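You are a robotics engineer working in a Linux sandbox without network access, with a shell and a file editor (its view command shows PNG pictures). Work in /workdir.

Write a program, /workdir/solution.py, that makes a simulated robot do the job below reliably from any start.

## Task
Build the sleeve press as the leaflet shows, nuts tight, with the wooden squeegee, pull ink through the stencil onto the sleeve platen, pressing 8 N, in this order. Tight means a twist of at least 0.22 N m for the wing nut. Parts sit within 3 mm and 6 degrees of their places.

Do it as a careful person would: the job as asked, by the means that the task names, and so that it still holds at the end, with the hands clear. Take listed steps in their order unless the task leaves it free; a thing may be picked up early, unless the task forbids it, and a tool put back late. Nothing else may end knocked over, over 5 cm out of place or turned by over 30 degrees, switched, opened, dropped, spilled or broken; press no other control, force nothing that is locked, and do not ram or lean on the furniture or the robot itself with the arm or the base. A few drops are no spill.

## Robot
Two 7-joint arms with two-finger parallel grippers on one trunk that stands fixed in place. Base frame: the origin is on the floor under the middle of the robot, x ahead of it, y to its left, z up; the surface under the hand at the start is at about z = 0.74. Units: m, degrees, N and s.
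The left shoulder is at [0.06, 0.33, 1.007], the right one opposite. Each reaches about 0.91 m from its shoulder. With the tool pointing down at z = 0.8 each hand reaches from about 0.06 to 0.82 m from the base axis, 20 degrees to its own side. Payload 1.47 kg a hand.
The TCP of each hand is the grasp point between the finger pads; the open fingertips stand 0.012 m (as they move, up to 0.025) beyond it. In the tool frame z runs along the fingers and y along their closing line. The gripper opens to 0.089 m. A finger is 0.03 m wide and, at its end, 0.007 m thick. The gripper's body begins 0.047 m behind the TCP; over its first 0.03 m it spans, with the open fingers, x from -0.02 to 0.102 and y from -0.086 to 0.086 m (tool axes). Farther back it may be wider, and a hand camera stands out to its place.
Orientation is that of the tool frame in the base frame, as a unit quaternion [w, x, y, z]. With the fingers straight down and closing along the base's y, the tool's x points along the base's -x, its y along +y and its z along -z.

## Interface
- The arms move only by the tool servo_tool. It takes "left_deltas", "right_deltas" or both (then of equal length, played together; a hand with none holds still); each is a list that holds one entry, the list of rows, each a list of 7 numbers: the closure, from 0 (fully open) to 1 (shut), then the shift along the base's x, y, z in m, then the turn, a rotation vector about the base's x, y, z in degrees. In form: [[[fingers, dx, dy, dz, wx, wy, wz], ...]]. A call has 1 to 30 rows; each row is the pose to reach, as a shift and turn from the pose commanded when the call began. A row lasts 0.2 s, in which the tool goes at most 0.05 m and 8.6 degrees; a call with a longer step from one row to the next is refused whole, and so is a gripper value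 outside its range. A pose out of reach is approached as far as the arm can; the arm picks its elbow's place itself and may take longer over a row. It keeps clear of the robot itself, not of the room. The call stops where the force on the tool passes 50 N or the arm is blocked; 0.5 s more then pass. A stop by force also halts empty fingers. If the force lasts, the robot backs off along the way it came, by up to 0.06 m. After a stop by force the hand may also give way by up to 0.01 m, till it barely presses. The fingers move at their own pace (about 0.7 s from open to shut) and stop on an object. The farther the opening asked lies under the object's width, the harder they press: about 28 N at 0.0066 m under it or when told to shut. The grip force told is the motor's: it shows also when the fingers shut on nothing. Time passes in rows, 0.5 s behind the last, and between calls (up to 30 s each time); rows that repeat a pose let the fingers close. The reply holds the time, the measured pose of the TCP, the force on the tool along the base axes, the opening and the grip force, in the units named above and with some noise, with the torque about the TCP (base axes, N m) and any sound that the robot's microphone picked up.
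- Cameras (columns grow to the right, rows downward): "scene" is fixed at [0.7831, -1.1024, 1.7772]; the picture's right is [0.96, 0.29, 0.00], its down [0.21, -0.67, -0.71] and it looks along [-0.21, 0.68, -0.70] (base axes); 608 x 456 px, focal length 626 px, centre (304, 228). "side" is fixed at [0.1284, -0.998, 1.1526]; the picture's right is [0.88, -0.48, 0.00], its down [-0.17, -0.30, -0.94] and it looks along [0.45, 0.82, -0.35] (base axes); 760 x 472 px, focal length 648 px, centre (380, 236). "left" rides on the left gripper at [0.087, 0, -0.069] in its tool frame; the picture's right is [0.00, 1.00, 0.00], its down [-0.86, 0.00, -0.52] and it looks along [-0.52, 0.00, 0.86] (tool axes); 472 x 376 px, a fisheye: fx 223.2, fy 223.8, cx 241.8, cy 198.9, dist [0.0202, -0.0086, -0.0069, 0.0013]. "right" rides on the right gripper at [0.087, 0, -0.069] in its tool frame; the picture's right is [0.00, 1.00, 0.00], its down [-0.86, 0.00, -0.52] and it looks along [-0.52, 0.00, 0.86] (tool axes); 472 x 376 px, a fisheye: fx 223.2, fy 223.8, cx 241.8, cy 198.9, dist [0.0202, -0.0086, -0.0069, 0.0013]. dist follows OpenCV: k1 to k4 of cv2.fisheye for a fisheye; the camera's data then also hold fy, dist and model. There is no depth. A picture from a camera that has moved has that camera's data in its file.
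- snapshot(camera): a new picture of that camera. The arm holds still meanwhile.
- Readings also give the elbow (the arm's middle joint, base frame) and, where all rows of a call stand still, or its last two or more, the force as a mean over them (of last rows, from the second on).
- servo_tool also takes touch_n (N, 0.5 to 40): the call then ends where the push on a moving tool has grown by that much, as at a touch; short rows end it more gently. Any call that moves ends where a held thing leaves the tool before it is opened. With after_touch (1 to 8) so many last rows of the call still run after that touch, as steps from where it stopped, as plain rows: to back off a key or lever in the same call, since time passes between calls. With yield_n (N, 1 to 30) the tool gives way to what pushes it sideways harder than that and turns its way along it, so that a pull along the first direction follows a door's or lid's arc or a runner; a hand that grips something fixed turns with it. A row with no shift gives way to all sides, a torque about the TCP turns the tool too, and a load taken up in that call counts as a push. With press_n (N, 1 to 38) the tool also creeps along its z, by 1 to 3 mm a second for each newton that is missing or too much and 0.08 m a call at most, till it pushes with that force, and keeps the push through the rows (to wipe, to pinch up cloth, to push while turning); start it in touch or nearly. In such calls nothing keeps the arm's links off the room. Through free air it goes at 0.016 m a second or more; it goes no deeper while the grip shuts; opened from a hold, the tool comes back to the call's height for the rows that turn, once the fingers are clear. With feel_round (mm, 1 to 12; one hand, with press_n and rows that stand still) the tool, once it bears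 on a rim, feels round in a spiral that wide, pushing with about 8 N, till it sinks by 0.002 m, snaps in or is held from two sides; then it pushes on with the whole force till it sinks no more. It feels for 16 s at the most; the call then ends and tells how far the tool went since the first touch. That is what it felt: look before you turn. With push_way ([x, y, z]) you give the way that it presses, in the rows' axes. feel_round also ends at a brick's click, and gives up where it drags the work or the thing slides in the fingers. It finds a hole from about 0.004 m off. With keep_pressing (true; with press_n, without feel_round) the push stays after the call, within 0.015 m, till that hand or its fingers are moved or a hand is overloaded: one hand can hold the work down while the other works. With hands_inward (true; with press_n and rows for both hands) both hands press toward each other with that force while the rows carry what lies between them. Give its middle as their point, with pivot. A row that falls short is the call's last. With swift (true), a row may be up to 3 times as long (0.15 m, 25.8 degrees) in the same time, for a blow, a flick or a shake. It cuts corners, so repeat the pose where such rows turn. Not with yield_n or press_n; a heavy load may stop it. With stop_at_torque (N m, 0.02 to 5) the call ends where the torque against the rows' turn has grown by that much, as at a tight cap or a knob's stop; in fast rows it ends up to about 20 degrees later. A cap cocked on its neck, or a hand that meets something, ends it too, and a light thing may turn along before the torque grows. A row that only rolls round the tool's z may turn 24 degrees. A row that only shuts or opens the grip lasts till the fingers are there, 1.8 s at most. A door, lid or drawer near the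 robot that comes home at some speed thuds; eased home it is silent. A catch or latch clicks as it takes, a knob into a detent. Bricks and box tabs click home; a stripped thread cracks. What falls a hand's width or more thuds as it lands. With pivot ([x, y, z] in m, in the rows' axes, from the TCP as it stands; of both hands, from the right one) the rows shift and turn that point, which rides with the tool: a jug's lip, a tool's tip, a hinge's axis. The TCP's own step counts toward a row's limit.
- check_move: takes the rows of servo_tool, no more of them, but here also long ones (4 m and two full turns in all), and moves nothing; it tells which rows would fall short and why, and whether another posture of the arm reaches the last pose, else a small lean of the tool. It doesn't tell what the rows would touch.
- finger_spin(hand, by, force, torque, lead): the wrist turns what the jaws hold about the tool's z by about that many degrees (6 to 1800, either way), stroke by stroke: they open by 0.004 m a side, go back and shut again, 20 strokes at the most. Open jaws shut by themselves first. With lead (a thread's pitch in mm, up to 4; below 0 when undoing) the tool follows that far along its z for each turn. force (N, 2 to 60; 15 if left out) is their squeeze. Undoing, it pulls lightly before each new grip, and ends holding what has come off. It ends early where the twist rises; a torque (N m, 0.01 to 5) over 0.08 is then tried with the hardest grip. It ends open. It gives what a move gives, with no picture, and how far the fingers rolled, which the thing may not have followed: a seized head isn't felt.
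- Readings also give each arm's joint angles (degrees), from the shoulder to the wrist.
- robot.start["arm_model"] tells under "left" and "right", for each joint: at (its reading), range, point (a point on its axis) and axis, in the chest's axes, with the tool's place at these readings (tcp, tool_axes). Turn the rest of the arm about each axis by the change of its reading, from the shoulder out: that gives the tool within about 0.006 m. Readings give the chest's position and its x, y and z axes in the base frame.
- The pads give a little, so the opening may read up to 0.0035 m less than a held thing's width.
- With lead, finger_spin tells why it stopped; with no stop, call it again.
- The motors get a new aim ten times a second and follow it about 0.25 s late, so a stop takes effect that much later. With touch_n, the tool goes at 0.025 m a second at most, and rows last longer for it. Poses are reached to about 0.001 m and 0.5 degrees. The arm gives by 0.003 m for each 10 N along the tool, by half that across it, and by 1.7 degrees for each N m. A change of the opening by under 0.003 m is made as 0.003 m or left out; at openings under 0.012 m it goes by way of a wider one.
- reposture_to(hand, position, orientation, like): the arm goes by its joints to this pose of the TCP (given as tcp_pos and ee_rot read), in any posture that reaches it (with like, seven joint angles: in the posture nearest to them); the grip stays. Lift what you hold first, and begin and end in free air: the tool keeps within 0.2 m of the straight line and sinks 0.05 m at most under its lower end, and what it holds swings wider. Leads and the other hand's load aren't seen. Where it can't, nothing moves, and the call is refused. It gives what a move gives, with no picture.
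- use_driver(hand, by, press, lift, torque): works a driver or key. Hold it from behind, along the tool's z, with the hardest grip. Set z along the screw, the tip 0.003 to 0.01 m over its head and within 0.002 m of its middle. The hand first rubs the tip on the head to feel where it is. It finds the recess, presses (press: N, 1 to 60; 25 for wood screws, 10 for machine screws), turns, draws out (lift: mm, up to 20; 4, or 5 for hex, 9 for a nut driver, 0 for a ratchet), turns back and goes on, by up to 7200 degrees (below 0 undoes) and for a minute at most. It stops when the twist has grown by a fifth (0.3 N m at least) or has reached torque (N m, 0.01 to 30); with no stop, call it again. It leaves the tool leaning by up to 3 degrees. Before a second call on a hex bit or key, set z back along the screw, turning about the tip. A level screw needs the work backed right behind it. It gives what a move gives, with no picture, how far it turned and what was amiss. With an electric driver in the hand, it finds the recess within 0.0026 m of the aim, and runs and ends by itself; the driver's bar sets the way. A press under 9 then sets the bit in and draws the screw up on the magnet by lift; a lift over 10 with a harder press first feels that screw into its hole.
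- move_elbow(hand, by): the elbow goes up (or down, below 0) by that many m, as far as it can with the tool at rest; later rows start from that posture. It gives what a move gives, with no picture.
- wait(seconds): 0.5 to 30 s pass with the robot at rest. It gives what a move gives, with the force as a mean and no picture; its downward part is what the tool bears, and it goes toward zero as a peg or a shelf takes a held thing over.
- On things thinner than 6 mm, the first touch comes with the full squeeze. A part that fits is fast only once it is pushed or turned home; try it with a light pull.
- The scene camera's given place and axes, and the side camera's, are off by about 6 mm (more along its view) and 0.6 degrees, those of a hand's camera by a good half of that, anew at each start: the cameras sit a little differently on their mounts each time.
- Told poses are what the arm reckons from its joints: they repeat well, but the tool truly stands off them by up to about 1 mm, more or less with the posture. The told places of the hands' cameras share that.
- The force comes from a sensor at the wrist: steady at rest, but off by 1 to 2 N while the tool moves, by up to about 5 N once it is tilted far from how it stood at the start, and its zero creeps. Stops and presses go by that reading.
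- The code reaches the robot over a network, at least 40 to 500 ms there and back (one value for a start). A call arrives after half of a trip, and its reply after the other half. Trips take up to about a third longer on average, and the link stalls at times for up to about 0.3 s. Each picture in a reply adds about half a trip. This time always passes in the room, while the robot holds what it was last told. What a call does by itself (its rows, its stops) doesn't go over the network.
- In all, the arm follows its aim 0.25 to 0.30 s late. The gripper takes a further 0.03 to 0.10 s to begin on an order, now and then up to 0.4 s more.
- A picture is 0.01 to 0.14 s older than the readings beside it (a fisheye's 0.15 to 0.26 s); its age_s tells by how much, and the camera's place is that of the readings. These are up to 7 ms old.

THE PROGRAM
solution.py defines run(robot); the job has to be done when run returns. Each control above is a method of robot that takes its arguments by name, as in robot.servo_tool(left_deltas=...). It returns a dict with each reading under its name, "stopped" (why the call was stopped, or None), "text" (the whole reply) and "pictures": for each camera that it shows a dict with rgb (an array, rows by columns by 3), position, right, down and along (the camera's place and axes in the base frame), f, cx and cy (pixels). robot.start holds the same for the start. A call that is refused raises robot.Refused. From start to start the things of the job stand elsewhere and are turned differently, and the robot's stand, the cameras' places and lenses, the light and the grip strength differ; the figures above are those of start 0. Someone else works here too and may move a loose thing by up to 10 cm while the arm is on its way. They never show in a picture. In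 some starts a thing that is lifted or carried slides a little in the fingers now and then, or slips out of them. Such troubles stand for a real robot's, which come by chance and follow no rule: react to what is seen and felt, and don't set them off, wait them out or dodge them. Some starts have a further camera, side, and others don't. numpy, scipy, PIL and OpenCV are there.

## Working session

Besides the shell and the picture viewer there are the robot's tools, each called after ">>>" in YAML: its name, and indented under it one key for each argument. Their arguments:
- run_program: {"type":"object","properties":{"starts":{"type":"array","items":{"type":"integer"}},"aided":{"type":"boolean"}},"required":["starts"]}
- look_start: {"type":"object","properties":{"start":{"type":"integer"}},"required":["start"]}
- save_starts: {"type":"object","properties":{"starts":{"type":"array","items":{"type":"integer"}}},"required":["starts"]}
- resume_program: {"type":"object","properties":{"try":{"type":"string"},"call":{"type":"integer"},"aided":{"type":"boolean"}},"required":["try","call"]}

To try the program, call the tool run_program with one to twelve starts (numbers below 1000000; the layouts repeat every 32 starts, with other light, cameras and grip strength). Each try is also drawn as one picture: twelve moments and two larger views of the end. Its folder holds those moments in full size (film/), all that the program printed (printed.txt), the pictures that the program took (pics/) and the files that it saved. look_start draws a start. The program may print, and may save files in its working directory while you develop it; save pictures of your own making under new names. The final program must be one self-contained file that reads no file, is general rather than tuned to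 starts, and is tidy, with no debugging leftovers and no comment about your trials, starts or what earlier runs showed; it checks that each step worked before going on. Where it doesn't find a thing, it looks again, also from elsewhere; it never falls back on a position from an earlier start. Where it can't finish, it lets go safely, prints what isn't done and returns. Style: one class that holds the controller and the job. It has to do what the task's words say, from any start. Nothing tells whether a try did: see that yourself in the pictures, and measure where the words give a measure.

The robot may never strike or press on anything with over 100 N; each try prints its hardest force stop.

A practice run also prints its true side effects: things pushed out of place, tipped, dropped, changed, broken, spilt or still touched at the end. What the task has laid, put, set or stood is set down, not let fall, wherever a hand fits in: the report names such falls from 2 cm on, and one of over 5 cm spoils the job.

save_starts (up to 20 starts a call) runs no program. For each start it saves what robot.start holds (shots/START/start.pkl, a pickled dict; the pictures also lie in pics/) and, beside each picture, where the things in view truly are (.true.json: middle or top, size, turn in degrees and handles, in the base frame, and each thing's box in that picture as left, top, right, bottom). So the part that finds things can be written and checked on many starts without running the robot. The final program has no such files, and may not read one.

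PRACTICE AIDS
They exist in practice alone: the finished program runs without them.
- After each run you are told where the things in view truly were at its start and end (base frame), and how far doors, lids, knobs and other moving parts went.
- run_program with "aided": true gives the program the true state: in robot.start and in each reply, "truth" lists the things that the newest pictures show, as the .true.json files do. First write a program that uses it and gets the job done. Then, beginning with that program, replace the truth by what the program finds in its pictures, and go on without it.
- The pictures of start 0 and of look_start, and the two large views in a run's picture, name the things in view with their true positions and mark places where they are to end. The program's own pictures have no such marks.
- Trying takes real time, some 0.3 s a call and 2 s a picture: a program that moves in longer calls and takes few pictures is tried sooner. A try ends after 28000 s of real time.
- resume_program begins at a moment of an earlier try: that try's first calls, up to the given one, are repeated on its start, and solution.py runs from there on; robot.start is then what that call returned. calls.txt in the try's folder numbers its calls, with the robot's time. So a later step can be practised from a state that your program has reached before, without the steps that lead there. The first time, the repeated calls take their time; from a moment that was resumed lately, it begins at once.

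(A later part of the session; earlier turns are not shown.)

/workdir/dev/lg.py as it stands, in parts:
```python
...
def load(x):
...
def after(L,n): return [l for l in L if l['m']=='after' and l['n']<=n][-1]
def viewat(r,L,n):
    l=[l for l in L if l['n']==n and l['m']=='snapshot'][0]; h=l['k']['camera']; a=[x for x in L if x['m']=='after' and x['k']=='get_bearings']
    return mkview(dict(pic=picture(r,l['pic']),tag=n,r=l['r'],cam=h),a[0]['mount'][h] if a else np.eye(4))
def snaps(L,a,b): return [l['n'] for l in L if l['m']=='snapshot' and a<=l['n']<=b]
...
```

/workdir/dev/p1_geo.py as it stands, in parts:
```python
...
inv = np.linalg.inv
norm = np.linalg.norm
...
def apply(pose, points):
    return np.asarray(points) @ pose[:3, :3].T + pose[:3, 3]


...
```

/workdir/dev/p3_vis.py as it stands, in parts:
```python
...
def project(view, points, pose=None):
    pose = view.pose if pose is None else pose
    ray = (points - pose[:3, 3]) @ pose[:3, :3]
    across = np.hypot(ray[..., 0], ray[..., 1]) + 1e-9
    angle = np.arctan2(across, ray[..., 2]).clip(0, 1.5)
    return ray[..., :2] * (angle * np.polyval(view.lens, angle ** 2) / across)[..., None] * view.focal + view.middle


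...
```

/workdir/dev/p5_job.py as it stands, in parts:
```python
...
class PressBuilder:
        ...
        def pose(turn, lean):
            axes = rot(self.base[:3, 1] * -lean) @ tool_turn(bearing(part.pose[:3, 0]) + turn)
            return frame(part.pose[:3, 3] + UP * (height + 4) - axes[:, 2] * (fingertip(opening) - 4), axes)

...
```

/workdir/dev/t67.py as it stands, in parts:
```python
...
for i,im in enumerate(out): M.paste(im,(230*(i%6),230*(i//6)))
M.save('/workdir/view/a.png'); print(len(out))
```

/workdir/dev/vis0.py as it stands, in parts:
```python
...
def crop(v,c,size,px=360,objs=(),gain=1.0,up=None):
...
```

>>> run_program:
  starts: [585,587,588,605,578,579,581,593,594,595,597,603]
  aided: true

```text
start 585: the program ran to its end; ended at 1585 s after 924 calls; force stops 0; side effects: none; picture: runs/040_start585/film.png
truly, at the start (base frame, m): rail spacer middle [0.375, -0.327, 0.761], turned 94.0 degrees; rail washer middle [0.581, -0.305, 0.762], turned -90.0 degrees; rail spacer middle [0.406, -0.13, 0.761], turned -76.0 degrees; rail washer middle [0.581, -0.361, 0.762], turned -90.0 degrees; register rail middle [0.646, -0.245, 0.762], turned -90.0 degrees; platen riser middle [0.489, -0.247, 0.761], turned -110.0 degrees; sleeve platen middle [0.521, -0.148, 0.758], turned -90.0 degrees; sleeve screen middle [0.565, 0.415, 0.769], turned -90.0 degrees; wing nut middle [0.419, -0.342, 0.76], turned 111.0 degrees; screen pad middle [0.359, 0.041, 0.767], turned -166.0 degrees; wing nut middle [0.387, -0.266, 0.76], turned 29.0 degrees; screen pad middle [0.504, 0.242, 0.767], turned 147.0 degrees; register fork middle [0.4, 0.393, 0.76], turned -143.0 degrees; wooden squeegee middle [0.363, 0.289, 0.789],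 turned -140.0 degrees; press base middle [0.521, 0.06, 0.783], turned -90.0 degrees; press board middle [0.521, 0.06, 0.755], turned -90.0 degrees
truly, at the end (base frame, m): rail spacer middle [0.626, 0.165, 0.779], turned 19.0 degrees; rail washer middle [0.627, -0.044, 0.802], turned -89.0 degrees; rail spacer middle [0.627, -0.044, 0.779], turned -78.0 degrees; rail washer middle [0.627, 0.165, 0.802], turned -89.0 degrees; register rail middle [0.627, 0.06, 0.798], turned -90.0 degrees; platen riser middle [0.517, 0.06, 0.779], turned -90.0 degrees; sleeve platen middle [0.517, 0.06, 0.793], turned -90.0 degrees; sleeve screen middle [0.525, 0.059, 0.809], turned -90.0 degrees; wing nut middle [0.626, 0.165, 0.813], turned 145.0 degrees; screen pad middle [0.412, 0.005, 0.792], turned -171.0 degrees; wing nut middle [0.626, -0.045, 0.813], turned 56.0 degrees; screen pad middle [0.412, 0.115, 0.792], turned 73.0 degrees; register fork middle [0.627, 0.06, 0.812], turned 90.0 degrees; wooden squeegee middle [0.389, 0.289, 0.789], turned -140.0 degrees; red t-shirt middle [0.56, -0.637, 0.766], its own corners (two of the hem, then the upper outer ends) [[0.553, -0.655, 0.741], [0.611, -0.621, 0.741], [0.647, -0.599, 0.745], [0.487, -0.703, 0.741]], the middle of its top edge [0.675, -0.636, 0.741], 24% lying open
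wing nut tightened with 0.51 N m
wing nut tightened with 0.59 N m
stroke pulled with 7.5 N; 100% of the print shows
spacer:. away:.
t=1584 calls=924 pics=162 cpu=74 mem=274

start 587: the program ran to its end; ended at 1492 s after 880 calls; force stops 0; side effects: none; picture: runs/040_start587/film.png
truly, at the start (base frame, m): rail spacer middle [0.67, -0.306, 0.749], turned 86.0 degrees; rail washer middle [0.531, -0.305, 0.762], turned -90.0 degrees; rail spacer middle [0.314, -0.004, 0.761], turned 89.0 degrees; rail washer middle [0.531, -0.361, 0.762], turned -90.0 degrees; register rail middle [0.596, -0.245, 0.762], turned -90.0 degrees; platen riser middle [0.502, -0.26, 0.761], turned 88.0 degrees; sleeve platen middle [0.471, -0.148, 0.758], turned -90.0 degrees; sleeve screen middle [0.515, 0.415, 0.769], turned -90.0 degrees; wing nut middle [0.417, -0.333, 0.76], turned 85.0 degrees; screen pad middle [0.306, 0.393, 0.767], turned -107.0 degrees; wing nut middle [0.379, -0.299, 0.76], turned 105.0 degrees; screen pad middle [0.428, 0.3, 0.767], turned 145.0 degrees; register fork middle [0.441, 0.233, 0.76], turned 18.0 degrees; wooden squeegee middle [0.31, 0.249, 0.789], turned -53.0 degrees; press base middle [0.471, 0.06, 0.783], turned -90.0 degrees; press board middle [0.471, 0.06, 0.755], turned -90.0 degrees
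truly, at the end (base frame, m): rail spacer middle [0.575, 0.165, 0.779], turned 113.0 degrees; rail washer middle [0.576, -0.046, 0.801], turned -84.0 degrees; rail spacer middle [0.576, -0.045, 0.779], turned 86.0 degrees; rail washer middle [0.576, 0.164, 0.801], turned -60.0 degrees; register rail middle [0.576, 0.061, 0.798], turned -90.0 degrees; platen riser middle [0.466, 0.059, 0.779], turned 90.0 degrees; sleeve platen middle [0.466, 0.06, 0.793], turned -90.0 degrees; sleeve screen middle [0.474, 0.059, 0.809], turned -90.0 degrees; wing nut middle [0.575, 0.165, 0.813], turned 18.0 degrees; screen pad middle [0.361, 0.115, 0.792], turned 121.0 degrees; wing nut middle [0.575, -0.045, 0.813], turned -15.0 degrees; screen pad middle [0.361, 0.005, 0.792], turned 108.0 degrees; register fork middle [0.576, 0.061, 0.811], turned -90.0 degrees; wooden squeegee middle [0.334, 0.249, 0.789], turned -53.0 degrees; red t-shirt middle [0.51, -0.637, 0.766], its own corners (two of the hem, then the upper outer ends) [[0.503, -0.655, 0.741], [0.561, -0.621, 0.741], [0.597, -0.599, 0.745], [0.437, -0.703, 0.741]], the middle of its top edge [0.625, -0.636, 0.741], 24% lying open
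wing nut tightened with 0.41 N m
wing nut tightened with 0.41 N m
stroke pulled with 7.6 N; 100% of the print shows
away:.
t=1492 calls=880 pics=158 cpu=78 mem=275

start 588: the program ran to its end; ended at 1522 s after 912 calls; force stops 0; side effects: none; picture: runs/040_start588/film.png
truly, at the start (base frame, m): rail spacer middle [0.466, -0.464, 0.761], turned 90.0 degrees; rail washer middle [0.581, -0.405, 0.762], turned -90.0 degrees; rail spacer middle [0.431, -0.4, 0.761], turned 157.0 degrees; rail washer middle [0.581, -0.461, 0.762], turned -90.0 degrees; register rail middle [0.646, -0.345, 0.762], turned -90.0 degrees; platen riser middle [0.521, -0.337, 0.761], turned -90.0 degrees; sleeve platen middle [0.521, -0.248, 0.758], turned -90.0 degrees; sleeve screen middle [0.565, 0.315, 0.769], turned -90.0 degrees; wing nut middle [0.498, -0.378, 0.76], turned 10.0 degrees; screen pad middle [0.357, 0.097, 0.767], turned 18.0 degrees; wing nut middle [0.371, -0.408, 0.76], turned -157.0 degrees; screen pad middle [0.46, 0.178, 0.767], turned 68.0 degrees; register fork middle [0.377, 0.306, 0.76], turned -96.0 degrees; wooden squeegee middle [0.371, 0.387, 0.789], turned -16.0 degrees; press base middle [0.521, -0.04, 0.783], turned -90.0 degrees; press board middle [0.521, -0.04, 0.755], turned -90.0 degrees
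truly, at the end (base frame, m): rail spacer middle [0.625, 0.065, 0.779], turned 173.0 degrees; rail washer middle [0.626, -0.146, 0.802], turned -98.0 degrees; rail spacer middle [0.626, -0.145, 0.779], turned 162.0 degrees; rail washer middle [0.626, 0.064, 0.802], turned -179.0 degrees; register rail middle [0.625, -0.041, 0.798], turned -90.0 degrees; platen riser middle [0.517, -0.041, 0.779], turned -90.0 degrees; sleeve platen middle [0.516, -0.041, 0.793], turned -90.0 degrees; sleeve screen middle [0.525, -0.04, 0.809], turned -90.0 degrees; wing nut middle [0.625, -0.145, 0.813], turned -119.0 degrees; screen pad middle [0.411, -0.095, 0.792], turned 166.0 degrees; wing nut middle [0.625, 0.065, 0.813], turned -126.0 degrees; screen pad middle [0.411, 0.015, 0.792], turned -108.0 degrees; register fork middle [0.625, -0.041, 0.812], turned -90.0 degrees; wooden squeegee middle [0.392, 0.379, 0.789], turned -16.0 degrees
wing nut tightened with 0.47 N m
wing nut tightened with 0.54 N m
stroke pulled with 7.9 N; 98% of the print shows
nut:. away:.
t=1522 calls=912 pics=172 cpu=80 mem=274

start 605: the program ran to its end; ended at 1579 s after 946 calls; force stops 0; side effects: none; picture: runs/040_start605/film.png
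truly, at the start (base frame, m): rail spacer middle [0.271, -0.141, 0.761], turned 71.0 degrees; rail washer middle [0.481, -0.305, 0.762], turned -90.0 degrees; rail spacer middle [0.425, -0.371, 0.761], turned -8.0 degrees; rail washer middle [0.481, -0.361, 0.762], turned -90.0 degrees; register rail middle [0.631, -0.266, 0.759], turned -145.0 degrees; platen riser middle [0.35, -0.322, 0.761], turned 22.0 degrees; sleeve platen middle [0.421, -0.148, 0.758], turned -90.0 degrees; sleeve screen middle [0.465, 0.415, 0.769], turned -90.0 degrees; wing nut middle [0.275, -0.397, 0.75], turned 130.0 degrees; screen pad middle [0.408, 0.28, 0.767], turned 8.0 degrees; wing nut middle [0.336, -0.218, 0.76], turned -55.0 degrees; screen pad middle [0.355, 0.298, 0.767], turned -2.0 degrees; register fork middle [0.323, 0.407, 0.76], turned -70.0 degrees; wooden squeegee middle [0.26, 0.252, 0.789], turned -155.0 degrees; press base middle [0.421, 0.06, 0.783], turned -90.0 degrees; press board middle [0.421, 0.06, 0.755], turned -90.0 degrees
truly, at the end (base frame, m): rail spacer middle [0.526, -0.046, 0.779], turned 59.0 degrees; rail washer middle [0.525, -0.046, 0.801], turned -84.0 degrees; rail spacer middle [0.526, 0.164, 0.779], turned 14.0 degrees; rail washer middle [0.526, 0.164, 0.802], turned -90.0 degrees; register rail middle [0.526, 0.06, 0.798], turned -90.0 degrees; platen riser middle [0.416, 0.06, 0.779], turned 90.0 degrees; sleeve platen middle [0.416, 0.059, 0.793], turned -90.0 degrees; sleeve screen middle [0.425, 0.06, 0.809], turned -90.0 degrees; wing nut middle [0.526, 0.165, 0.813], turned -154.0 degrees; screen pad middle [0.311, 0.005, 0.792], turned 52.0 degrees; wing nut middle [0.525, -0.045, 0.813], turned -17.0 degrees; screen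 pad middle [0.312, 0.115, 0.792], turned 39.0 degrees; register fork middle [0.526, 0.06, 0.812], turned 90.0 degrees; wooden squeegee middle [0.285, 0.253, 0.789], turned -155.0 degrees; red t-shirt middle [0.46, -0.637, 0.766], its own corners (two of the hem, then the upper outer ends) [[0.453, -0.655, 0.741], [0.511, -0.621, 0.741], [0.547, -0.599, 0.745], [0.387, -0.703, 0.741]], the middle of its top edge [0.575, -0.636, 0.741], 24% lying open
wing nut tightened with 0.43 N m
wing nut tightened with 0.48 N m
stroke pulled with 7.5 N; 100% of the print shows
nut:. fork:. away:.
t=1579 calls=946 pics=172 cpu=86 mem=275

start 578: the program ran to its end; ended at 1408 s after 853 calls; force stops 0; side effects: none; picture: runs/040_start578/film.png
truly, at the start (base frame, m): rail spacer middle [0.412, -0.309, 0.761], turned 129.0 degrees; rail washer middle [0.481, -0.305, 0.762], turned -90.0 degrees; rail spacer middle [0.348, -0.376, 0.761], turned -163.0 degrees; rail washer middle [0.481, -0.361, 0.762], turned -90.0 degrees; register rail middle [0.546, -0.245, 0.762], turned -90.0 degrees; platen riser middle [0.421, -0.237, 0.761], turned -90.0 degrees; sleeve platen middle [0.429, -0.162, 0.758], turned 82.0 degrees; sleeve screen middle [0.465, 0.415, 0.769], turned -90.0 degrees; wing nut middle [0.407, -0.366, 0.76], turned -42.0 degrees; screen pad middle [0.232, 0.448, 0.755], turned 174.0 degrees; wing nut middle [0.26, -0.159, 0.76], turned -127.0 degrees; screen pad middle [0.3, 0.576, 0.755], turned -99.0 degrees; register fork middle [0.297, 0.372, 0.76], turned -170.0 degrees; wooden squeegee middle [0.331, 0.253, 0.789], turned 46.0 degrees; press base middle [0.421, 0.06, 0.783], turned -90.0 degrees; press board middle [0.421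, 0.06, 0.755], turned -90.0 degrees
truly, at the end (base frame, m): rail spacer middle [0.526, -0.044, 0.779], turned 117.0 degrees; rail washer middle [0.525, -0.044, 0.801], turned -92.0 degrees; rail spacer middle [0.526, 0.165, 0.779], turned -177.0 degrees; rail washer middle [0.525, 0.165, 0.801], turned -90.0 degrees; register rail middle [0.525, 0.061, 0.798], turned -90.0 degrees; platen riser middle [0.416, 0.06, 0.779], turned -90.0 degrees; sleeve platen middle [0.416, 0.061, 0.793], turned 90.0 degrees; sleeve screen middle [0.426, 0.06, 0.809], turned -90.0 degrees; wing nut middle [0.525, 0.165, 0.813], turned -14.0 degrees; screen pad middle [0.311, 0.005, 0.792], turned 62.0 degrees; wing nut middle [0.525, -0.045, 0.813], turned 94.0 degrees; screen pad middle [0.311, 0.115, 0.792], turned -140.0 degrees; register fork middle [0.525, 0.061, 0.811], turned 90.0 degrees; wooden squeegee middle [0.331, 0.253, 0.789], turned 47.0 degrees; red t-shirt middle [0.46, -0.637, 0.766], its own corners (two of the hem, then the upper outer ends) [[0.453, -0.655, 0.741], [0.511, -0.621, 0.741], [0.547, -0.599, 0.745], [0.387, -0.703, 0.741]], the middle of its top edge [0.575, -0.636, 0.741], 24% lying open
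wing nut tightened with 0.64 N m
wing nut tightened with 0.41 N m
stroke pulled with 8.2 N; 99% of the print shows

t=1408 calls=853 pics=155 cpu=73 mem=274

start 579: the program ran to its end; ended at 1766 s after 1008 calls; force stops 0; side effects: none; picture: runs/040_start579/film.png
truly, at the start (base frame, m): rail spacer middle [0.317, -0.3, 0.761], turned -170.0 degrees; rail washer middle [0.531, -0.305, 0.762], turned -90.0 degrees; rail spacer middle [0.44, -0.318, 0.761], turned 162.0 degrees; rail washer middle [0.531, -0.361, 0.762], turned -90.0 degrees; register rail middle [0.596, -0.245, 0.762], turned -90.0 degrees; platen riser middle [0.487, -0.31, 0.761], turned 0.0 degrees; sleeve platen middle [0.471, -0.148, 0.758], turned -90.0 degrees; sleeve screen middle [0.515, 0.415, 0.769], turned -90.0 degrees; wing nut middle [0.297, -0.086, 0.749], turned 128.0 degrees; screen pad middle [0.335, 0.24, 0.767], turned 169.0 degrees; wing nut middle [0.382, -0.28, 0.76], turned -74.0 degrees; screen pad middle [0.368, 0.49, 0.767], turned -122.0 degrees; register fork middle [0.349, 0.362, 0.76], turned -73.0 degrees; wooden squeegee middle [0.449, 0.271, 0.789], turned 142.0 degrees; press base middle [0.471, 0.06, 0.783], turned -90.0 degrees; press board middle [0.471, 0.06, 0.755], turned -90.0 degrees
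truly, at the end (base frame, m): rail spacer middle [0.577, 0.165, 0.779], turned -143.0 degrees; rail washer middle [0.576, -0.044, 0.802], turned -91.0 degrees; rail spacer middle [0.576, -0.046, 0.779], turned 147.0 degrees; rail washer middle [0.576, 0.165, 0.801], turned -57.0 degrees; register rail middle [0.576, 0.06, 0.798], turned -90.0 degrees; platen riser middle [0.467, 0.06, 0.779], turned -90.0 degrees; sleeve platen middle [0.466, 0.06, 0.793], turned -90.0 degrees; sleeve screen middle [0.477, 0.059, 0.809], turned -90.0 degrees; wing nut middle [0.576, -0.045, 0.813], turned 64.0 degrees; screen pad middle [0.362, 0.005, 0.792], turned 119.0 degrees; wing nut middle [0.576, 0.165, 0.813], turned -174.0 degrees; screen pad middle [0.362, 0.115, 0.792], turned 121.0 degrees; register fork middle [0.576, 0.06, 0.812], turned 90.0 degrees; wooden squeegee middle [0.449, 0.272, 0.789], turned 143.0 degrees; red t-shirt middle [0.51, -0.637, 0.766], its own corners (two of the hem, then the upper outer ends) [[0.503, -0.655, 0.741], [0.561, -0.621, 0.741], [0.597, -0.599, 0.745], [0.437, -0.703, 0.741]], the middle of its top edge [0.625, -0.636, 0.741], 24% lying open
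wing nut tightened with 0.48 N m
wing nut tightened with 0.46 N m
stroke pulled with 8.0 N; 99% of the print shows
spacer:. rail:... nut:. screen:.
t=1766 calls=1008 pics=201 cpu=112 mem=275

start 581: the program ran to its end; ended at 1611 s after 887 calls; force stops 0; side effects: none; picture: runs/040_start581/film.png
truly, at the start (base frame, m): rail spacer middle [0.59, -0.42, 0.761], turned 124.0 degrees; rail washer middle [0.631, -0.405, 0.762], turned -90.0 degrees; rail spacer middle [0.409, -0.33, 0.761], turned -76.0 degrees; rail washer middle [0.631, -0.461, 0.762], turned -90.0 degrees; register rail middle [0.696, -0.345, 0.762], turned -90.0 degrees; platen riser middle [0.571, -0.337, 0.761], turned -90.0 degrees; sleeve platen middle [0.571, -0.248, 0.758], turned -90.0 degrees; sleeve screen middle [0.615, 0.315, 0.769], turned -90.0 degrees; wing nut middle [0.41, -0.389, 0.76], turned 139.0 degrees; screen pad middle [0.427, 0.133, 0.767], turned -19.0 degrees; wing nut middle [0.492, -0.487, 0.76], turned 150.0 degrees; screen pad middle [0.405, 0.357, 0.767], turned -64.0 degrees; register fork middle [0.403, 0.237, 0.758], turned -165.0 degrees; wooden squeegee middle [0.536, 0.145, 0.789], turned 148.0 degrees; press base middle [0.571, -0.04, 0.783], turned -90.0 degrees; press board middle [0.571, -0.04, 0.755], turned -90.0 degrees
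truly, at the end (base frame, m): rail spacer middle [0.675, 0.065, 0.779], turned 157.0 degrees; rail washer middle [0.676, -0.144, 0.802], turned -89.0 degrees; rail spacer middle [0.675, -0.144, 0.779], turned -84.0 degrees; rail washer middle [0.675, 0.066, 0.801], turned -90.0 degrees; register rail middle [0.675, -0.039, 0.798], turned -90.0 degrees; platen riser middle [0.567, -0.039, 0.779], turned -90.0 degrees; sleeve platen middle [0.566, -0.04, 0.793], turned -90.0 degrees; sleeve screen middle [0.574, -0.04, 0.809], turned -90.0 degrees; wing nut middle [0.675, -0.145, 0.813], turned -175.0 degrees; screen pad middle [0.461, -0.095, 0.792], turned 102.0 degrees; wing nut middle [0.675, 0.065, 0.813], turned 158.0 degrees; screen pad middle [0.461, 0.015, 0.792], turned 81.0 degrees; register fork middle [0.675, -0.039, 0.812], turned 91.0 degrees; wooden squeegee middle [0.536, 0.145, 0.789], turned 148.0 degrees
wing nut tightened with 0.41 N m
wing nut tightened with 0.59 N m
stroke pulled with 8.1 N; 100% of the print shows

t=1611 calls=887 pics=166 cpu=90 mem=273

start 593: the program ran to its end; ended at 1618 s after 968 calls; force stops 0; side effects: none; picture: runs/040_start593/film.png
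truly, at the start (base frame, m): rail spacer middle [0.528, -0.431, 0.761], turned -115.0 degrees; rail washer middle [0.681, -0.455, 0.762], turned -90.0 degrees; rail spacer middle [0.476, -0.45, 0.761], turned 6.0 degrees; rail washer middle [0.681, -0.511, 0.762], turned -90.0 degrees; register rail middle [0.746, -0.395, 0.762], turned -90.0 degrees; platen riser middle [0.621, -0.387, 0.761], turned -90.0 degrees; sleeve platen middle [0.621, -0.298, 0.758], turned -90.0 degrees; sleeve screen middle [0.665, 0.265, 0.769], turned -90.0 degrees; wing nut middle [0.555, -0.507, 0.76], turned 156.0 degrees; screen pad middle [0.516, 0.158, 0.767], turned -63.0 degrees; wing nut middle [0.452, -0.521, 0.752], turned 69.0 degrees; screen pad middle [0.578, 0.139, 0.767], turned 41.0 degrees; register fork middle [0.472, 0.248, 0.76], turned -123.0 degrees; wooden squeegee middle [0.64, 0.079, 0.789], turned -2.0 degrees; press base middle [0.621, -0.09, 0.783], turned -90.0 degrees; press board middle [0.621, -0.09, 0.755], turned -90.0 degrees
truly, at the end (base frame, m): rail spacer middle [0.725, -0.197, 0.779], turned -126.0 degrees; rail washer middle [0.725, -0.197, 0.801], turned -91.0 degrees; rail spacer middle [0.726, 0.014, 0.779], turned 24.0 degrees; rail washer middle [0.726, 0.013, 0.801], turned -61.0 degrees; register rail middle [0.726, -0.091, 0.798], turned 90.0 degrees; platen riser middle [0.616, -0.092, 0.779], turned -90.0 degrees; sleeve platen middle [0.616, -0.092, 0.793], turned -90.0 degrees; sleeve screen middle [0.625, -0.091, 0.809], turned -90.0 degrees; wing nut middle [0.725, -0.197, 0.813], turned 164.0 degrees; screen pad middle [0.512, -0.036, 0.792], turned 100.0 degrees; wing nut middle [0.726, 0.013, 0.813], turned 8.0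 degrees; screen pad middle [0.511, -0.146, 0.792], turned 111.0 degrees; register fork middle [0.726, -0.091, 0.811], turned 90.0 degrees; wooden squeegee middle [0.64, 0.079, 0.789], turned -2.0 degrees
wing nut tightened with 0.42 N m
wing nut tightened with 0.60 N m
stroke pulled with 7.6 N; 100% of the print shows
spacer:.
t=1618 calls=968 pics=170 cpu=109 mem=275

start 594: the program ran to its end; ended at 1526 s after 887 calls; force stops 0; side effects: none; picture: runs/040_start594/film.png
truly, at the start (base frame, m): rail spacer middle [0.284, -0.29, 0.761], turned 168.0 degrees; rail washer middle [0.481, -0.305, 0.762], turned -90.0 degrees; rail spacer middle [0.258, 0.036, 0.761], turned 75.0 degrees; rail washer middle [0.481, -0.361, 0.762], turned -90.0 degrees; register rail middle [0.546, -0.245, 0.762], turned -90.0 degrees; platen riser middle [0.334, -0.397, 0.759], turned -103.0 degrees; sleeve platen middle [0.388, -0.195, 0.758], turned -22.0 degrees; sleeve screen middle [0.465, 0.415, 0.769], turned -90.0 degrees; wing nut middle [0.285, -0.239, 0.76], turned 66.0 degrees; screen pad middle [0.405, 0.308, 0.767], turned -55.0 degrees; wing nut middle [0.366, -0.319, 0.76], turned 99.0 degrees; screen pad middle [0.3, 0.387, 0.767], turned -123.0 degrees; register fork middle [0.23, 0.189, 0.751], turned 75.0 degrees; wooden squeegee middle [0.357, 0.263, 0.789], turned 98.0 degrees; press base middle [0.421, 0.06, 0.783], turned -90.0 degrees; press board middle [0.421, 0.06, 0.755], turned -90.0 degrees
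truly, at the end (base frame, m): rail spacer middle [0.526, 0.166, 0.779], turned -157.0 degrees; rail washer middle [0.527, -0.044, 0.802], turned -90.0 degrees; rail spacer middle [0.527, -0.045, 0.779], turned 89.0 degrees; rail washer middle [0.526, 0.166, 0.801], turned -89.0 degrees; register rail middle [0.526, 0.061, 0.798], turned -90.0 degrees; platen riser middle [0.417, 0.061, 0.779], turned -91.0 degrees; sleeve platen middle [0.416, 0.061, 0.793], turned -90.0 degrees; sleeve screen middle [0.426, 0.06, 0.809], turned -90.0 degrees; wing nut middle [0.526, -0.045, 0.813], turned 47.0 degrees; screen pad middle [0.312, 0.006, 0.792], turned 51.0 degrees; wing nut middle [0.526, 0.165, 0.813], turned -28.0 degrees; screen pad middle [0.312, 0.116, 0.792], turned 94.0 degrees; register fork middle [0.526, 0.061, 0.812], turned 90.0 degrees; wooden squeegee middle [0.358, 0.263, 0.789], turned 99.0 degrees; red t-shirt middle [0.46, -0.637, 0.766], its own corners (two of the hem, then the upper outer ends) [[0.453, -0.655, 0.741], [0.511, -0.621, 0.741], [0.547, -0.599, 0.745], [0.387, -0.703, 0.741]], the middle of its top edge [0.575, -0.636, 0.741], 24% lying open
wing nut tightened with 0.42 N m
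wing nut tightened with 0.60 N m
stroke pulled with 8.4 N; 96% of the print shows
riser:..
t=1526 calls=887 pics=158 cpu=84 mem=275

start 595: the program ran to its end; ended at 1676 s after 940 calls; force stops 0; side effects: none; picture: runs/040_start595/film.png
truly, at the start (base frame, m): rail spacer middle [0.538, -0.307, 0.761], turned -86.0 degrees; rail washer middle [0.681, -0.355, 0.762], turned -90.0 degrees; rail spacer middle [0.485, -0.356, 0.761], turned 146.0 degrees; rail washer middle [0.681, -0.411, 0.762], turned -90.0 degrees; register rail middle [0.845, -0.292, 0.759], turned 160.0 degrees; platen riser middle [0.621, -0.287, 0.761], turned -90.0 degrees; sleeve platen middle [0.5, -0.198, 0.758], turned 90.0 degrees; sleeve screen middle [0.665, 0.365, 0.769], turned -90.0 degrees; wing nut middle [0.451, -0.429, 0.75], turned 57.0 degrees; screen pad middle [0.509, 0.373, 0.767], turned -68.0 degrees; wing nut middle [0.579, -0.452, 0.749], turned -31.0 degrees; screen pad middle [0.455, 0.407, 0.767], turned 176.0 degrees; register fork middle [0.58, 0.217, 0.76], turned -73.0 degrees; wooden squeegee middle [0.661, 0.22, 0.789], turned -90.0 degrees; press base middle [0.621, 0.01, 0.783], turned -90.0 degrees; press board middle [0.621, 0.01, 0.755], turned -90.0 degrees
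truly, at the end (base frame, m): rail spacer middle [0.726, -0.096, 0.779], turned -85.0 degrees; rail washer middle [0.726, -0.096, 0.802], turned -91.0 degrees; rail washer middle [0.726, 0.114, 0.802], turned 1.0 degrees; register rail middle [0.726, 0.01, 0.798], turned -90.0 degrees; platen riser middle [0.616, 0.009, 0.779], turned -90.0 degrees; sleeve platen middle [0.617, 0.009, 0.793], turned 90.0 degrees; sleeve screen middle [0.625, 0.009, 0.809], turned -90.0 degrees; wing nut middle [0.725, -0.095, 0.813], turned -117.0 degrees; screen pad middle [0.511, -0.045, 0.792], turned -71.0 degrees; wing nut middle [0.726, 0.115, 0.813], turned 36.0 degrees; screen pad middle [0.512, 0.065, 0.792], turned 105.0 degrees; register fork middle [0.726, 0.01, 0.812], turned 90.0 degrees; wooden squeegee middle [0.662, 0.22, 0.789], turned -91.0 degrees
wing nut tightened with 0.42 N m
wing nut tightened with 0.42 N m
stroke pulled with 7.6 N; 100% of the print shows
nut:. nut:..
t=1676 calls=940 pics=174 cpu=86 mem=274

start 597: the program ran to its end; ended at 1858 s after 898 calls; force stops 0; side effects: none; picture: runs/040_start597/film.png
truly, at the start (base frame, m): rail spacer middle [0.597, -0.248, 0.761], turned -141.0 degrees; rail washer middle [0.631, -0.305, 0.762], turned -90.0 degrees; rail spacer middle [0.409, -0.019, 0.761], turned -76.0 degrees; rail washer middle [0.631, -0.361, 0.762], turned -90.0 degrees; register rail middle [0.696, -0.245, 0.762], turned -90.0 degrees; platen riser middle [0.52, -0.359, 0.761], turned -83.0 degrees; sleeve platen middle [0.571, -0.148, 0.758], turned -90.0 degrees; sleeve screen middle [0.615, 0.415, 0.769], turned -90.0 degrees; wing nut middle [0.413, -0.366, 0.758], turned 45.0 degrees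; screen pad middle [0.493, 0.249, 0.767], turned -83.0 degrees; wing nut middle [0.538, -0.303, 0.76], turned -161.0 degrees; screen pad middle [0.518, 0.304, 0.767], turned -171.0 degrees; register fork middle [0.435, 0.45, 0.76], turned 160.0 degrees; wooden squeegee middle [0.562, 0.245, 0.789], turned 41.0 degrees; press base middle [0.571, 0.06, 0.783], turned -90.0 degrees; press board middle [0.571, 0.06, 0.755], turned -90.0 degrees
truly, at the end (base frame, m): rail spacer middle [0.676, -0.045, 0.779], turned -144.0 degrees; rail washer middle [0.675, -0.044, 0.801], turned -93.0 degrees; rail spacer middle [0.676, 0.165, 0.779], turned -92.0 degrees; rail washer middle [0.675, 0.165, 0.801], turned -58.0 degrees; register rail middle [0.676, 0.06, 0.798], turned -90.0 degrees; platen riser middle [0.567, 0.06, 0.779], turned -90.0 degrees; sleeve platen middle [0.566, 0.06, 0.793], turned -90.0 degrees; sleeve screen middle [0.575, 0.06, 0.809], turned -90.0 degrees; wing nut middle [0.675, 0.165, 0.813], turned 157.0 degrees; screen pad middle [0.462, 0.005, 0.792], turned -147.0 degrees; wing nut middle [0.676, -0.045, 0.813], turned 165.0 degrees; screen pad middle [0.462, 0.115, 0.792], turned 137.0 degrees; register fork middle [0.676, 0.06, 0.811], turned -89.0 degrees; wooden squeegee middle [0.563, 0.243, 0.789], turned 41.0 degrees
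wing nut tightened with 0.41 N m
wing nut tightened with 0.59 N m
stroke pulled with 7.9 N; 100% of the print shows
fork:.
t=1858 calls=898 pics=168 cpu=91 mem=274

start 603: the program ran to its end; ended at 1447 s after 737 calls; force stops 0; side effects: none; picture: runs/040_start603/film.png
truly, at the start (base frame, m): rail spacer middle [0.273, -0.287, 0.761], turned -152.0 degrees; rail washer middle [0.481, -0.455, 0.762], turned -90.0 degrees; rail spacer middle [0.246, -0.357, 0.749], turned -90.0 degrees; rail washer middle [0.481, -0.511, 0.762], turned -90.0 degrees; register rail middle [0.64, -0.411, 0.759], turned 149.0 degrees; platen riser middle [0.414, -0.331, 0.761], turned 94.0 degrees; sleeve platen middle [0.267, -0.517, 0.758], turned 7.0 degrees; sleeve screen middle [0.465, 0.265, 0.769], turned -90.0 degrees; wing nut middle [0.424, -0.527, 0.76], turned 140.0 degrees; screen pad middle [0.312, 0.342, 0.767], turned -107.0 degrees; wing nut middle [0.472, -0.281, 0.76], turned 18.0 degrees; screen pad middle [0.28, 0.085, 0.767], turned 78.0 degrees; register fork middle [0.257, 0.222, 0.758], turned 165.0 degrees; wooden squeegee middle [0.384, 0.127, 0.789], turned 24.0 degrees; press base middle [0.421, -0.09, 0.783], turned -90.0 degrees; press board middle [0.421, -0.09, 0.755], turned -90.0 degrees
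truly, at the end (base frame, m): rail spacer middle [0.526, -0.195, 0.779], turned -155.0 degrees; rail washer middle [0.481, -0.455, 0.762], turned -90.0 degrees; rail spacer middle [0.63, 0.038, 0.749], turned 179.0 degrees; rail washer middle [0.481, -0.511, 0.762], turned -90.0 degrees; register rail middle [0.64, -0.411, 0.759], turned 149.0 degrees; platen riser middle [0.414, -0.331, 0.761], turned 94.0 degrees; sleeve platen middle [0.267, -0.517, 0.758], turned 7.0 degrees; sleeve screen middle [0.465, 0.265, 0.769], turned -90.0 degrees; wing nut middle [0.425, -0.528, 0.76], turned 140.0 degrees; screen pad middle [0.314, 0.341, 0.767], turned -25.0 degrees; wing nut middle [0.469, -0.282, 0.76], turned 18.0 degrees; screen pad middle [0.279, 0.085, 0.767], turned 170.0 degrees; register fork middle [0.256, 0.222, 0.758], turned 165.0 degrees; wooden squeegee middle [0.384, 0.127, 0.789], turned 24.0 degrees
spacer:......... FAILED
t=1447 calls=737 pics=292 cpu=341 mem=276
```

```bash
cd /workdir; cp dev/final_037.txt solution.py; grep -v "refine fitted\|genexpr\|= find\| find \|sight_base\|untangle\|park" runs/040_start603/trace.txt | awk '$1>150' | sed 's/-> None //; s/\[ */[/g; s/  */ /g' | cut -c1-170 | grep -v "locate \(screen\|rail\|platen\|squeegee\|riser\|pad\|fork\|washer\|nut\)" | head -75; sed -n 355,420p dev/p3_vis.py
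```

```text
 152.9 #79 = descend <108.0 -105.0 80.9|7> 0 -> -0.3 F [-0.1 0.5 0.2] M0.02 w18.5 <108.5 -104.8 80.6|7>
 159.4 #82 = sink 797.5 [-0.3 0.1 -0.1] -> 830.0 F [-0.4 0.6 0.2] M0.01 w18.5 <107.5 -104.3 60.2|7>
 166.2 #85 = feel_round <107.5 -104.3 60.2|7> 1.3 1.8 -> False F [-0.1 0.4 0. ] M0.01 w18.5 <107.7 -104.1 58.6|7>
 173.4 #87 = sink 797.5 [-0.3 0.1 -0.1] -> 799.9 F [0.1 0.3 0.2] M0.02 w18.5 <107.7 -104.0 30.1|7>
 174.6 #88 = grip 29 F [0. 0.4 0.1] M0.01 w28.8 <107.7 -104.0 30.1|7>
 174.6 #88 confirm spacer<105.0 -105.0 0.0|0> t0
 179.0 #93 refine confirm moved [0. -0.4 0.6] turn [0.4 0.5 -0.1] sup 0.80 vs rail spacer [0.1 -1.2 0.5] t0
 179.0 #93 inspect spacer<-176.0 -258.4 -20.1|88> t88
 185.3 #99 locate spacer ['<-183.6 -267.8 -20.0|90> 0.67+0.61']
 185.3 #99 = inspect spacer<-183.6 -267.8 -20.0|90> t90 F [-0.1 0.3 -0.1] M0.00 w88.5 cpu0.7
 185.3 #99 plan spacer<-183.6 -267.8 -20.0|90> t90 [12]
 185.3 #100 = plan -> plan(grasp(right w20 l-26 g0) stage><-115.1 -200.2 10.9|46> c5.2) F [-0.1 0.3 -0.1] M0.00 w88.5 cpu0.2
 185.3 #100 pick spacer<-183.6 -267.8 -20.0|90> t90 grasp(right w20 l-26 g0)
 190.2 #104 refine pick moved [0.4 0.2 0. ] turn [0. 0. -0.6] sup 0.55 vs rail spacer [1. -1.5 0.9] t90
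 198.2 #107 = descend <-174.8 -267.4 1.7|26> 6 -> -0.5 F [-0.1 0.6 -0.1] M0.04 w29.3 <-174.3 -267.2 1.2|26>
 199.4 #108 = grip 10 F [0.1 0.5 -0.1] M0.03 w18.5 <-174.4 -267.2 1.2|26>
 201.0 #109 set_down <-115.1 -200.2 10.9|46>
 203.8 #110 !! set_down stopped in row 12 (right hand): the held thing left the tool; the commanded pose is now the measured one
 203.8 #110 SETBACK spacer stopped in row 12 (right hand): the held thing left the tool; the commanded pose is now the measured one
 205.1 #111 = grip 29 F [0.4 0.8 -0.6] M0.06 w29.3 <-139.5 -228.3 57.8|32>
 206.7 #112 inspect spacer<-146.0 -217.0 38.7|54> t54
 212.9 #118 locate spacer ['<-158.9 -226.5 -8.0|90> 0.88+0.88', '<-164.8 -228.7 -20.0|90> 0.68+0.35']
 212.9 #118 = inspect spacer<-158.9 -226.5 -8.0|90> t90 F [0.1 0.2 -0.1] M0.01 w88.7 cpu0.9
 212.9 #118 inspect spacer<-158.9 -226.5 -8.0|90> t90
 219.4 #124 locate spacer ['<-159.0 -226.7 -8.0|90> 0.88+0.89', '<-160.7 -215.1 -20.0|90> 0.65+0.27']
 219.4 #124 = inspect spacer<-159.0 -226.7 -8.0|90> t90 F [0.1 0.2 0. ] M0.01 w88.7 cpu0.8
 219.4 #124 plan spacer<-159.0 -226.7 -8.0|90> t90 [12]
 219.4 #125 = plan -> plan(grasp(right w20 l-7 g0) stage><-92.0 -115.1 23.6|69> c2.8) F [0.1 0.2 0. ] M0.01 w88.7 cpu0.3
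 219.4 #125 pick spacer<-159.0 -226.7 -8.0|90> t90 grasp(right w20 l-7 g0)
 224.1 #129 refine pick moved [-0.1 0. -0.4] turn [-0. 0. -0.2] sup 0.90 vs rail spacer [0.2 -1.2 0.5] t90
 231.6 #132 = descend <-148.6 -215.5 11.2|7> 6 -> -0.3 F [0. 0.3 0. ] M0.01 w28.5 <-148.4 -215.6 10.8|7>
 232.8 #133 = grip 10 F [0. 0.2 0. ] M0.02 w18.5 <-148.4 -215.6 10.8|7>
 234.4 #134 set_down <-92.0 -115.1 23.6|69>
 244.5 #137 = descend <-92.0 -115.1 18.6|69> 10 -> 4.5 F [1.1 1.9 -1.1] M0.24 w18.5 <-91.9 -114.8 23.2|69>
 245.7 #138 = grip 29 F [1.3 2. -0.9] M0.26 w28.8 <-92.0 -114.9 23.2|69>
 247.4 #139 inspect spacer<-98.9 -101.7 3.5|14> t14
 255.7 #145 locate spacer ['<-99.9 -101.4 0.0|0> 0.95+0.52']
 255.7 #145 = inspect spacer<-99.9 -101.4 0.0|0> t0 F [0.2 0.4 0. ] M0.00 w88.7 cpu0.5
 255.7 #145 plan spacer<-99.9 -101.4 0.0|0> t0 [12]
 255.7 #146 = plan -> plan(grasp(right w20 l0 g0) fit><105.0 105.0 28.5|0> c0.0) F [0.2 0.4 0. ] M0.00 w88.7 cpu0.7
 255.7 #146 pick spacer<-99.9 -101.4 0.0|0> t0 grasp(right w20 l0 g0)
 260.2 #150 refine pick moved [-0. -0.1 1.4] turn [-0. 0. -0.2] sup 0.62 vs rail spacer [0.1 -0.5 1.2] t180
 266.6 #153 = descend <-99.9 -101.5 28.5|0> 6 -> 0.6 F [0.1 0. -0.2] M0.01 w28.8 <-99.6 -101.7 29.1|0>
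 267.8 #154 = grip 10 F [0.1 0.1 -0.2] M0.01 w18.7 <-99.7 -101.7 29.0|0>
 273.4 #159 insert <105.1 105.0 28.5|0> 44 2.5
 274.7 #160 !! insert stopped in row 1 (right hand): the held thing left the tool; the commanded pose is now the measured one
 274.7 #160 SETBACK spacer stopped in row 1 (right hand): the held thing left the tool; the commanded pose is now the measured one
 275.9 #161 = grip 29 F [0. 0.2 -0.1] M0.00 w28.8 <104.8 104.6 100.5|0>
 275.9 #161 inspect spacer<104.7 104.2 72.0|0> t0
 281.0 #167 locate spacer ['<26.5 2.2 0.0|0> 0.01+0.10', '<105.0 105.3 0.0|0> 0.00+0.11']
 281.0 #167 !! inspect it is not where it was
 281.0 #167 SETBACK spacer it is not where it was
 281.0 #167 survey
 310.1 #184 take_stock [8]
 310.1 #184 locate spacer ['<-73.4 409.5 -8.0|90> 0.64+0.23', '<-67.8 410.1 18.0|90> 0.50+0.21', '<-156.8 297.0 -26.3|77> 0.00+0.71']
 310.1 #184 survey
 362.8 #201 take_stock [8]
 362.8 #201 locate spacer ['<-77.9 405.5 -8.0|90> 0.49+0.26', '<-70.1 411.7 18.1|90> 0.29+0.26', '<163.1 -286.0 -15.1|89> 0.03+0.56']
 362.8 #201 sweep_platen
 396.7 #204 = descend <-132.5 -500.4 21.0|0> 25 -> 0.2 F [0.1 0.2 -0.1] M0.01 w0.0 <-131.8 -500.2 21.2|0>
 416.4 #209 = descend <-158.2 -503.7 21.0|0> 25 -> 0.4 F [0.1 0.3 0. ] M0.02 w0.0 <-158.1 -503.9 21.4|0>
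 423.1 #210 survey
 451.3 #228 take_stock [8]
 451.3 #228 locate spacer ['<-1.8 -442.9 -9.7|12> 0.08+0.52', '<-2.0 -441.5 -20.0|90> 0.09+0.44', '<-116.3 416.7 -18.0|0> 0.07+0.38']
 451.3 #228 comb spacer?
 488.9 #235 locate spacer []
 494.6 #241 locate spacer []
 504.8 #248 locate spacer ['<-155.2 187.6 -20.0|90> 0.11+0.46', '<-182.2 294.8 -8.0|90> 0.08+0.36', '<-161.8 208.8 -14.4|70> 0.00+0.39']
 512.3 #254 locate spacer []
 523.5 #261 locate spacer []
 529.5 #267 locate spacer []
 538.1 #274 locate spacer ['<-155.0 184.9 -20.0|90> 0.08+0.56', '<-117.5 415.9 -18.0|0> 0.07+0.48', '<-76.8 393.2 -8.0|90> 0.32+0.17']
 545.9 #280 locate spacer []
 554.5 #287 locate spacer ['<-174.6 -359.7 -20.0|90> 0.01+0.34', '<-153.0 -369.7 -8.0|90> 0.00+0.11']
 562.4 #293 locate spacer ['<165.0 -277.5 -8.1|90> 0.00+0.52', '<163.3 -309.8 -8.2|82> 0.08+0.28', '<173.2 -324.0 -20.0|90> 0.08+0.21']
    levels = [*levels_at(points.mean(0), name, ground), ground_level(points)]
    gap = min((np.min(points[:, 2] - level) for level in levels), key=abs)
    return shifted(pose, -UP * gap * (abs(gap) < 3.5))


def hot_spots(name, views, maps, ground, near, reach):
    """Places in the press frame where patches of a part's colour and size show, the clearest first."""
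    shape, pitch = SHAPES[name], 3
    blur = {'rail': 4, 'riser': 5, 'platen': 7, 'screen': 25}.get(name, 2)
    grid = plane_grid(UP * shape.centre[2], 190, pitch)[:, 115:-95]
    grid[..., 2] += height_under(cv2.morphologyEx(ground.tops, cv2.MORPH_OPEN, disc(14)), grid)
    x, y, points = grid[..., 0], grid[..., 1], apply(ground.base, grid)
    colours = shape.colours[:2 if name == 'squeegee' else 1]
    values = [np.max([sample(seen[colour], project(view, points)) for colour in colours], axis=0)
              for view, seen in zip(views, maps)]
    weights = [sharpness(view, points) for view in views]
    heat = (sum(w * v.clip(0) for w, v in zip(weights, values))
            / (sum(w * abs(v) for w, v in zip(weights, values)) + 0.02))
    heat *= (x > TABLE_EDGE - 5) & ((x < 180) | (abs(y) > 340) | (name == 'rail'))
    heat = cv2.GaussianBlur(np.float32(heat), (0, 0), blur)
    heat -= cv2.GaussianBlur(heat, (0, 0), 3 * blur) * (name != 'screen')
    if near is not None:
        heat *= norm(points[..., :2] - near[:2], axis=-1) < reach
    least = max(0.03, 0.25 * heat.max())
    while heat.max() > least:
        column, row = cv2.minMaxLoc(heat)[3]
        cv2.circle(heat, (column, row), int((5 + 1.4 * shape.radius) / pitch), 0, -1)
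        yield grid[row, column]


def locate(name, views, ground, near=None, reach=0, expected=()):
    """Looks for a part, everywhere or within `reach` of a place, and at poses where it may be expected.

    Returns what might be it, the likeliest first.
    """
    def clearest(point):
        worth = [sharpness(view, point) * sample(view.usable, project(view, point[None]))[0] for view in views]
        rank = [k for k in np.argsort(worth)[::-1][:4] if worth[k] > 0]
        return [views[k] for k in rank], [maps[k] for k in rank]

    def fitted(start, spread, doubt, chosen, seen):
        pose, support = refine(shape, start, chosen, spread, (3, 2, 2, 1.5), [(BASE, base), *ground.things])
        agreement, pose = overlap(shape, pose, chosen, seen), settled(name, pose, ground)
        return SimpleNamespace(pose=pose, centre=apply(pose, shape.centre), agreement=agreement, support=support,
                               merit=agreement + support - doubt)

    shape, base = SHAPES[name], ground.base
    maps = [{colour: evidence(view, base, colour, ground.things) for colour in dict.fromkeys(shape.colours)}
            for view in views]
    found = [fitted(pose, (2, 2, 3, 3, 3, 10), 0, views, maps) for pose in expected]
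    for place in islice(hot_spots(name, views, maps, ground, near, reach), 2 if shape.radius > 35 else 6):
        chosen, seen = clearest(apply(base, place))
        outlines = [colour_view(*pair) for pair in zip(chosen, seen)]
        options = [guess for level in levels_at(place, name, ground) if chosen
                   for guess in guesses(name, chosen, seen, apply(base, [*place[:2], level]), 8 + 0.8 * shape.radius)]
        options.sort(key=lambda guess: -guess[0])
        for guess in [pose for score, pose in options[:9] if score >= options[0][0] - 0.4 * abs(options[0][0])]:
            for spread, doubt in freedoms(name, guess, ground):
                start, _ = refine(shape, guess, outlines, spread, (12, 10, 7, 5) if shape.radius > 35 else (6, 4))
                found.append(fitted(start, spread, doubt, chosen, seen))
    distinct = []
    for fit in sorted(found, key=lambda fit: -fit.merit):
        if all(norm(fit.centre - other.centre) > 0.9 * shape.radius for other in distinct):
            distinct.append(fit)
    return distinct
```

```bash
cd /workdir/dev; cat > t69.py <<'E'
from lg import *
r,L=load('040_start603'); a=after(L,170); B=a['base']; print(B[:3,3])
P=np.array([630,38,749.]); print(apply(inv(B),P))
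out=[]
for n in snaps(L,160,330):
    v=viewat(r,L,n); d=norm(v.pose[:3,3]-P); uv=project(v,P[None])[0]
    if d<330 and 20<uv[0]<450 and 15<uv[1]<330:
        im=crop(v,P,170,280); cv2.putText(im,f'{n} d{d:.0f}',(2,14),0,.5,(0,255,255)); out.append(im)
out=out[:15]; out+=[0*out[0]]*(-len(out)%5)
cv2.imwrite('/workdir/view/a.png',np.vstack([np.hstack(out[i:i+5]) for i in range(0,len(out),5)]))
E
python3 t69.py; sed -n 173,258p p3_vis.py
```

```text
[420.98117264 -91.49048666 769.83759857]
[209.25342194 129.11170886 -20.83347985]
def backdrop(view, base):
    """What lies behind each pixel: 1 the table, 2 the board, 3 the base, 0 anything else."""
    camera = inv(base) @ view.pose
    rays = pixel_rays(view) @ camera[:3, :3].T
    labels = np.zeros(view.usable.shape, np.uint8)
    for label, level, near, far, wide in ((1, TABLE_LEVEL, TABLE_EDGE + 2, 330, 620), (2, BOARD_LEVEL, -165, 165, 450),
                                          (3, 0, -130, 130, 140)):
        x, y, _ = np.moveaxis(camera[:3, 3] + rays * (level - camera[2, 3]) / np.minimum(rays[..., 2:], -1e-3), -1, 0)
        labels[(x > near) & (x < far) & (abs(y) < wide)] = label
    return labels


def colour_chances(view, base):
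    """For each material, how likely each pixel is to show it. Table, board and base serve as the white balance."""
    if view.chances is None:
        features, view.backdrop = colour_features(view), backdrop(view, base)
        ground = (view.backdrop * view.usable)[::4, ::4]
        excess = features[::4, ::4] - np.float32([COLOURS[k][0] for k in ('board', 'table', 'board', 'walnut')])[ground]
        worth = np.float32([0, 0.1, 1, 0.5])[ground]
        trials = excess[ground > 0][::max(1, np.count_nonzero(ground) // 60)]

        def trust(light):
            return worth * np.exp(-0.5 * np.square((excess - light) / np.float32([0.3, 0.04, 0.03])).sum(2))

        light = usual = max(trials, key=lambda trial: trust(trial).sum(), default=np.zeros(3, np.float32))
        for _ in range(3):
            weight = trust(light)
            usual = (excess * weight[..., None]).sum((0, 1)) / (weight.sum() + 1e-6)
            light = ((cv2.GaussianBlur(excess * weight[..., None], (0, 0), 8) + 0.01 * usual)
                     / (cv2.GaussianBlur(weight, (0, 0), 8) + 0.01)[..., None])
        features -= cv2.resize(light, features.shape[1::-1])
        odds = {name: (1 + np.square((features - mean) / spread).sum(2) / 6) ** -4.5 / spread.prod()
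                for name, (mean, spread) in zip(COLOURS, np.float32(list(COLOURS.values())))}
        total = sum(odds.values()) + 0.1
        view.chances = {name: value / total for name, value in odds.items()}
    return view.chances


def find_stand(views, base):
    """The pose of the leaflet's stand in the press frame: the wide oblong behind the board where no table shows."""
    pitch = 4
    grid = plane_grid(np.array([310., 0, TABLE_LEVEL]), 100, pitch)
    table = np.zeros(grid.shape[:2], np.float32)
    for view in views:
        pixels = project(view, apply(base, grid))
        table = np.maximum(table, sample(colour_chances(view, base)['table'] * view.usable, pixels))
    table = (2 * table - 1) * (grid[..., 0] > 172)
    best = -np.inf, None
    for yaw in range(-18, 19, 2):
        x, y, _ = np.moveaxis(plane_grid(np.zeros(3), 65, pitch) @ rot([0, 0, yaw]), -1, 0)
        outside = np.maximum(-x - STAND_DEPTH / 2, abs(y) - STAND_WIDTH / 2)
        template = np.sign(outside) * (abs(outside) < 20) * (x < 0)
        _, top, _, (column, row) = cv2.minMaxLoc(cv2.matchTemplate(table, np.float32(template), cv2.TM_CCORR))
        if top > best[0]:
            best = top, frame(grid[row + 65, column + 65], [0, 0, yaw])
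    return best[1]


def evidence(view, base, colour, others):
    """Per pixel: from 1 where the colour is seen to -1 where it isn't; nearer 0 where other things may deceive."""
    values = 2 * colour_chances(view, base)[colour] - 1
    telling, in_sight = view.usable.copy(), np.ones_like(view.usable)
    alike = {colour}.union(*(group for group in LOOKALIKES if colour in group))
    if colour in ('metal', 'black'):
        telling[(view.backdrop == 0) & (values > -0.5)] = 0
    if colour == 'redwood':
        rim = np.zeros_like(telling)
        paint(rim, project(view, apply(base, lattice([(-130, 130), (-140, 140), (BOARD_LEVEL, 0)], 30))), 1, 2)
        telling[rim > cv2.erode(np.uint8(view.backdrop == 3), np.ones((7, 7)))] = 0
    for solid, own in zip(BASE.solids + BOARD.solids, BASE.colours + BOARD.colours):
        if own == colour:
            paint(telling, project(view, apply(base, solid)), 0, 1)
    for shape, pose in others:
        paint(telling if shape.colours[0] in alike else in_sight, project(view, apply(pose, shape.edge)), 0, 1)
        for solid, own in zip(shape.solids, shape.colours):
            if own in alike:
                paint(telling, project(view, apply(pose, solid)), 0, 1)
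        if colour == 'metal' and shape is SHAPES['platen']:
            top = np.zeros_like(telling)
            paint(top, project(view, apply(pose, lattice([(-73, 73), (-26, 26), (12, 12)], 20))), 1)
            if np.any(top := top * view.usable > 0):
                brightness = colour_features(view)[top, 0]
                values[top], telling[top] = np.clip((brightness - np.median(brightness) - 0.3) / 0.1, -1, 1), 1
    return np.where(in_sight | (values > 0), values, 0.2 * values) * telling
```

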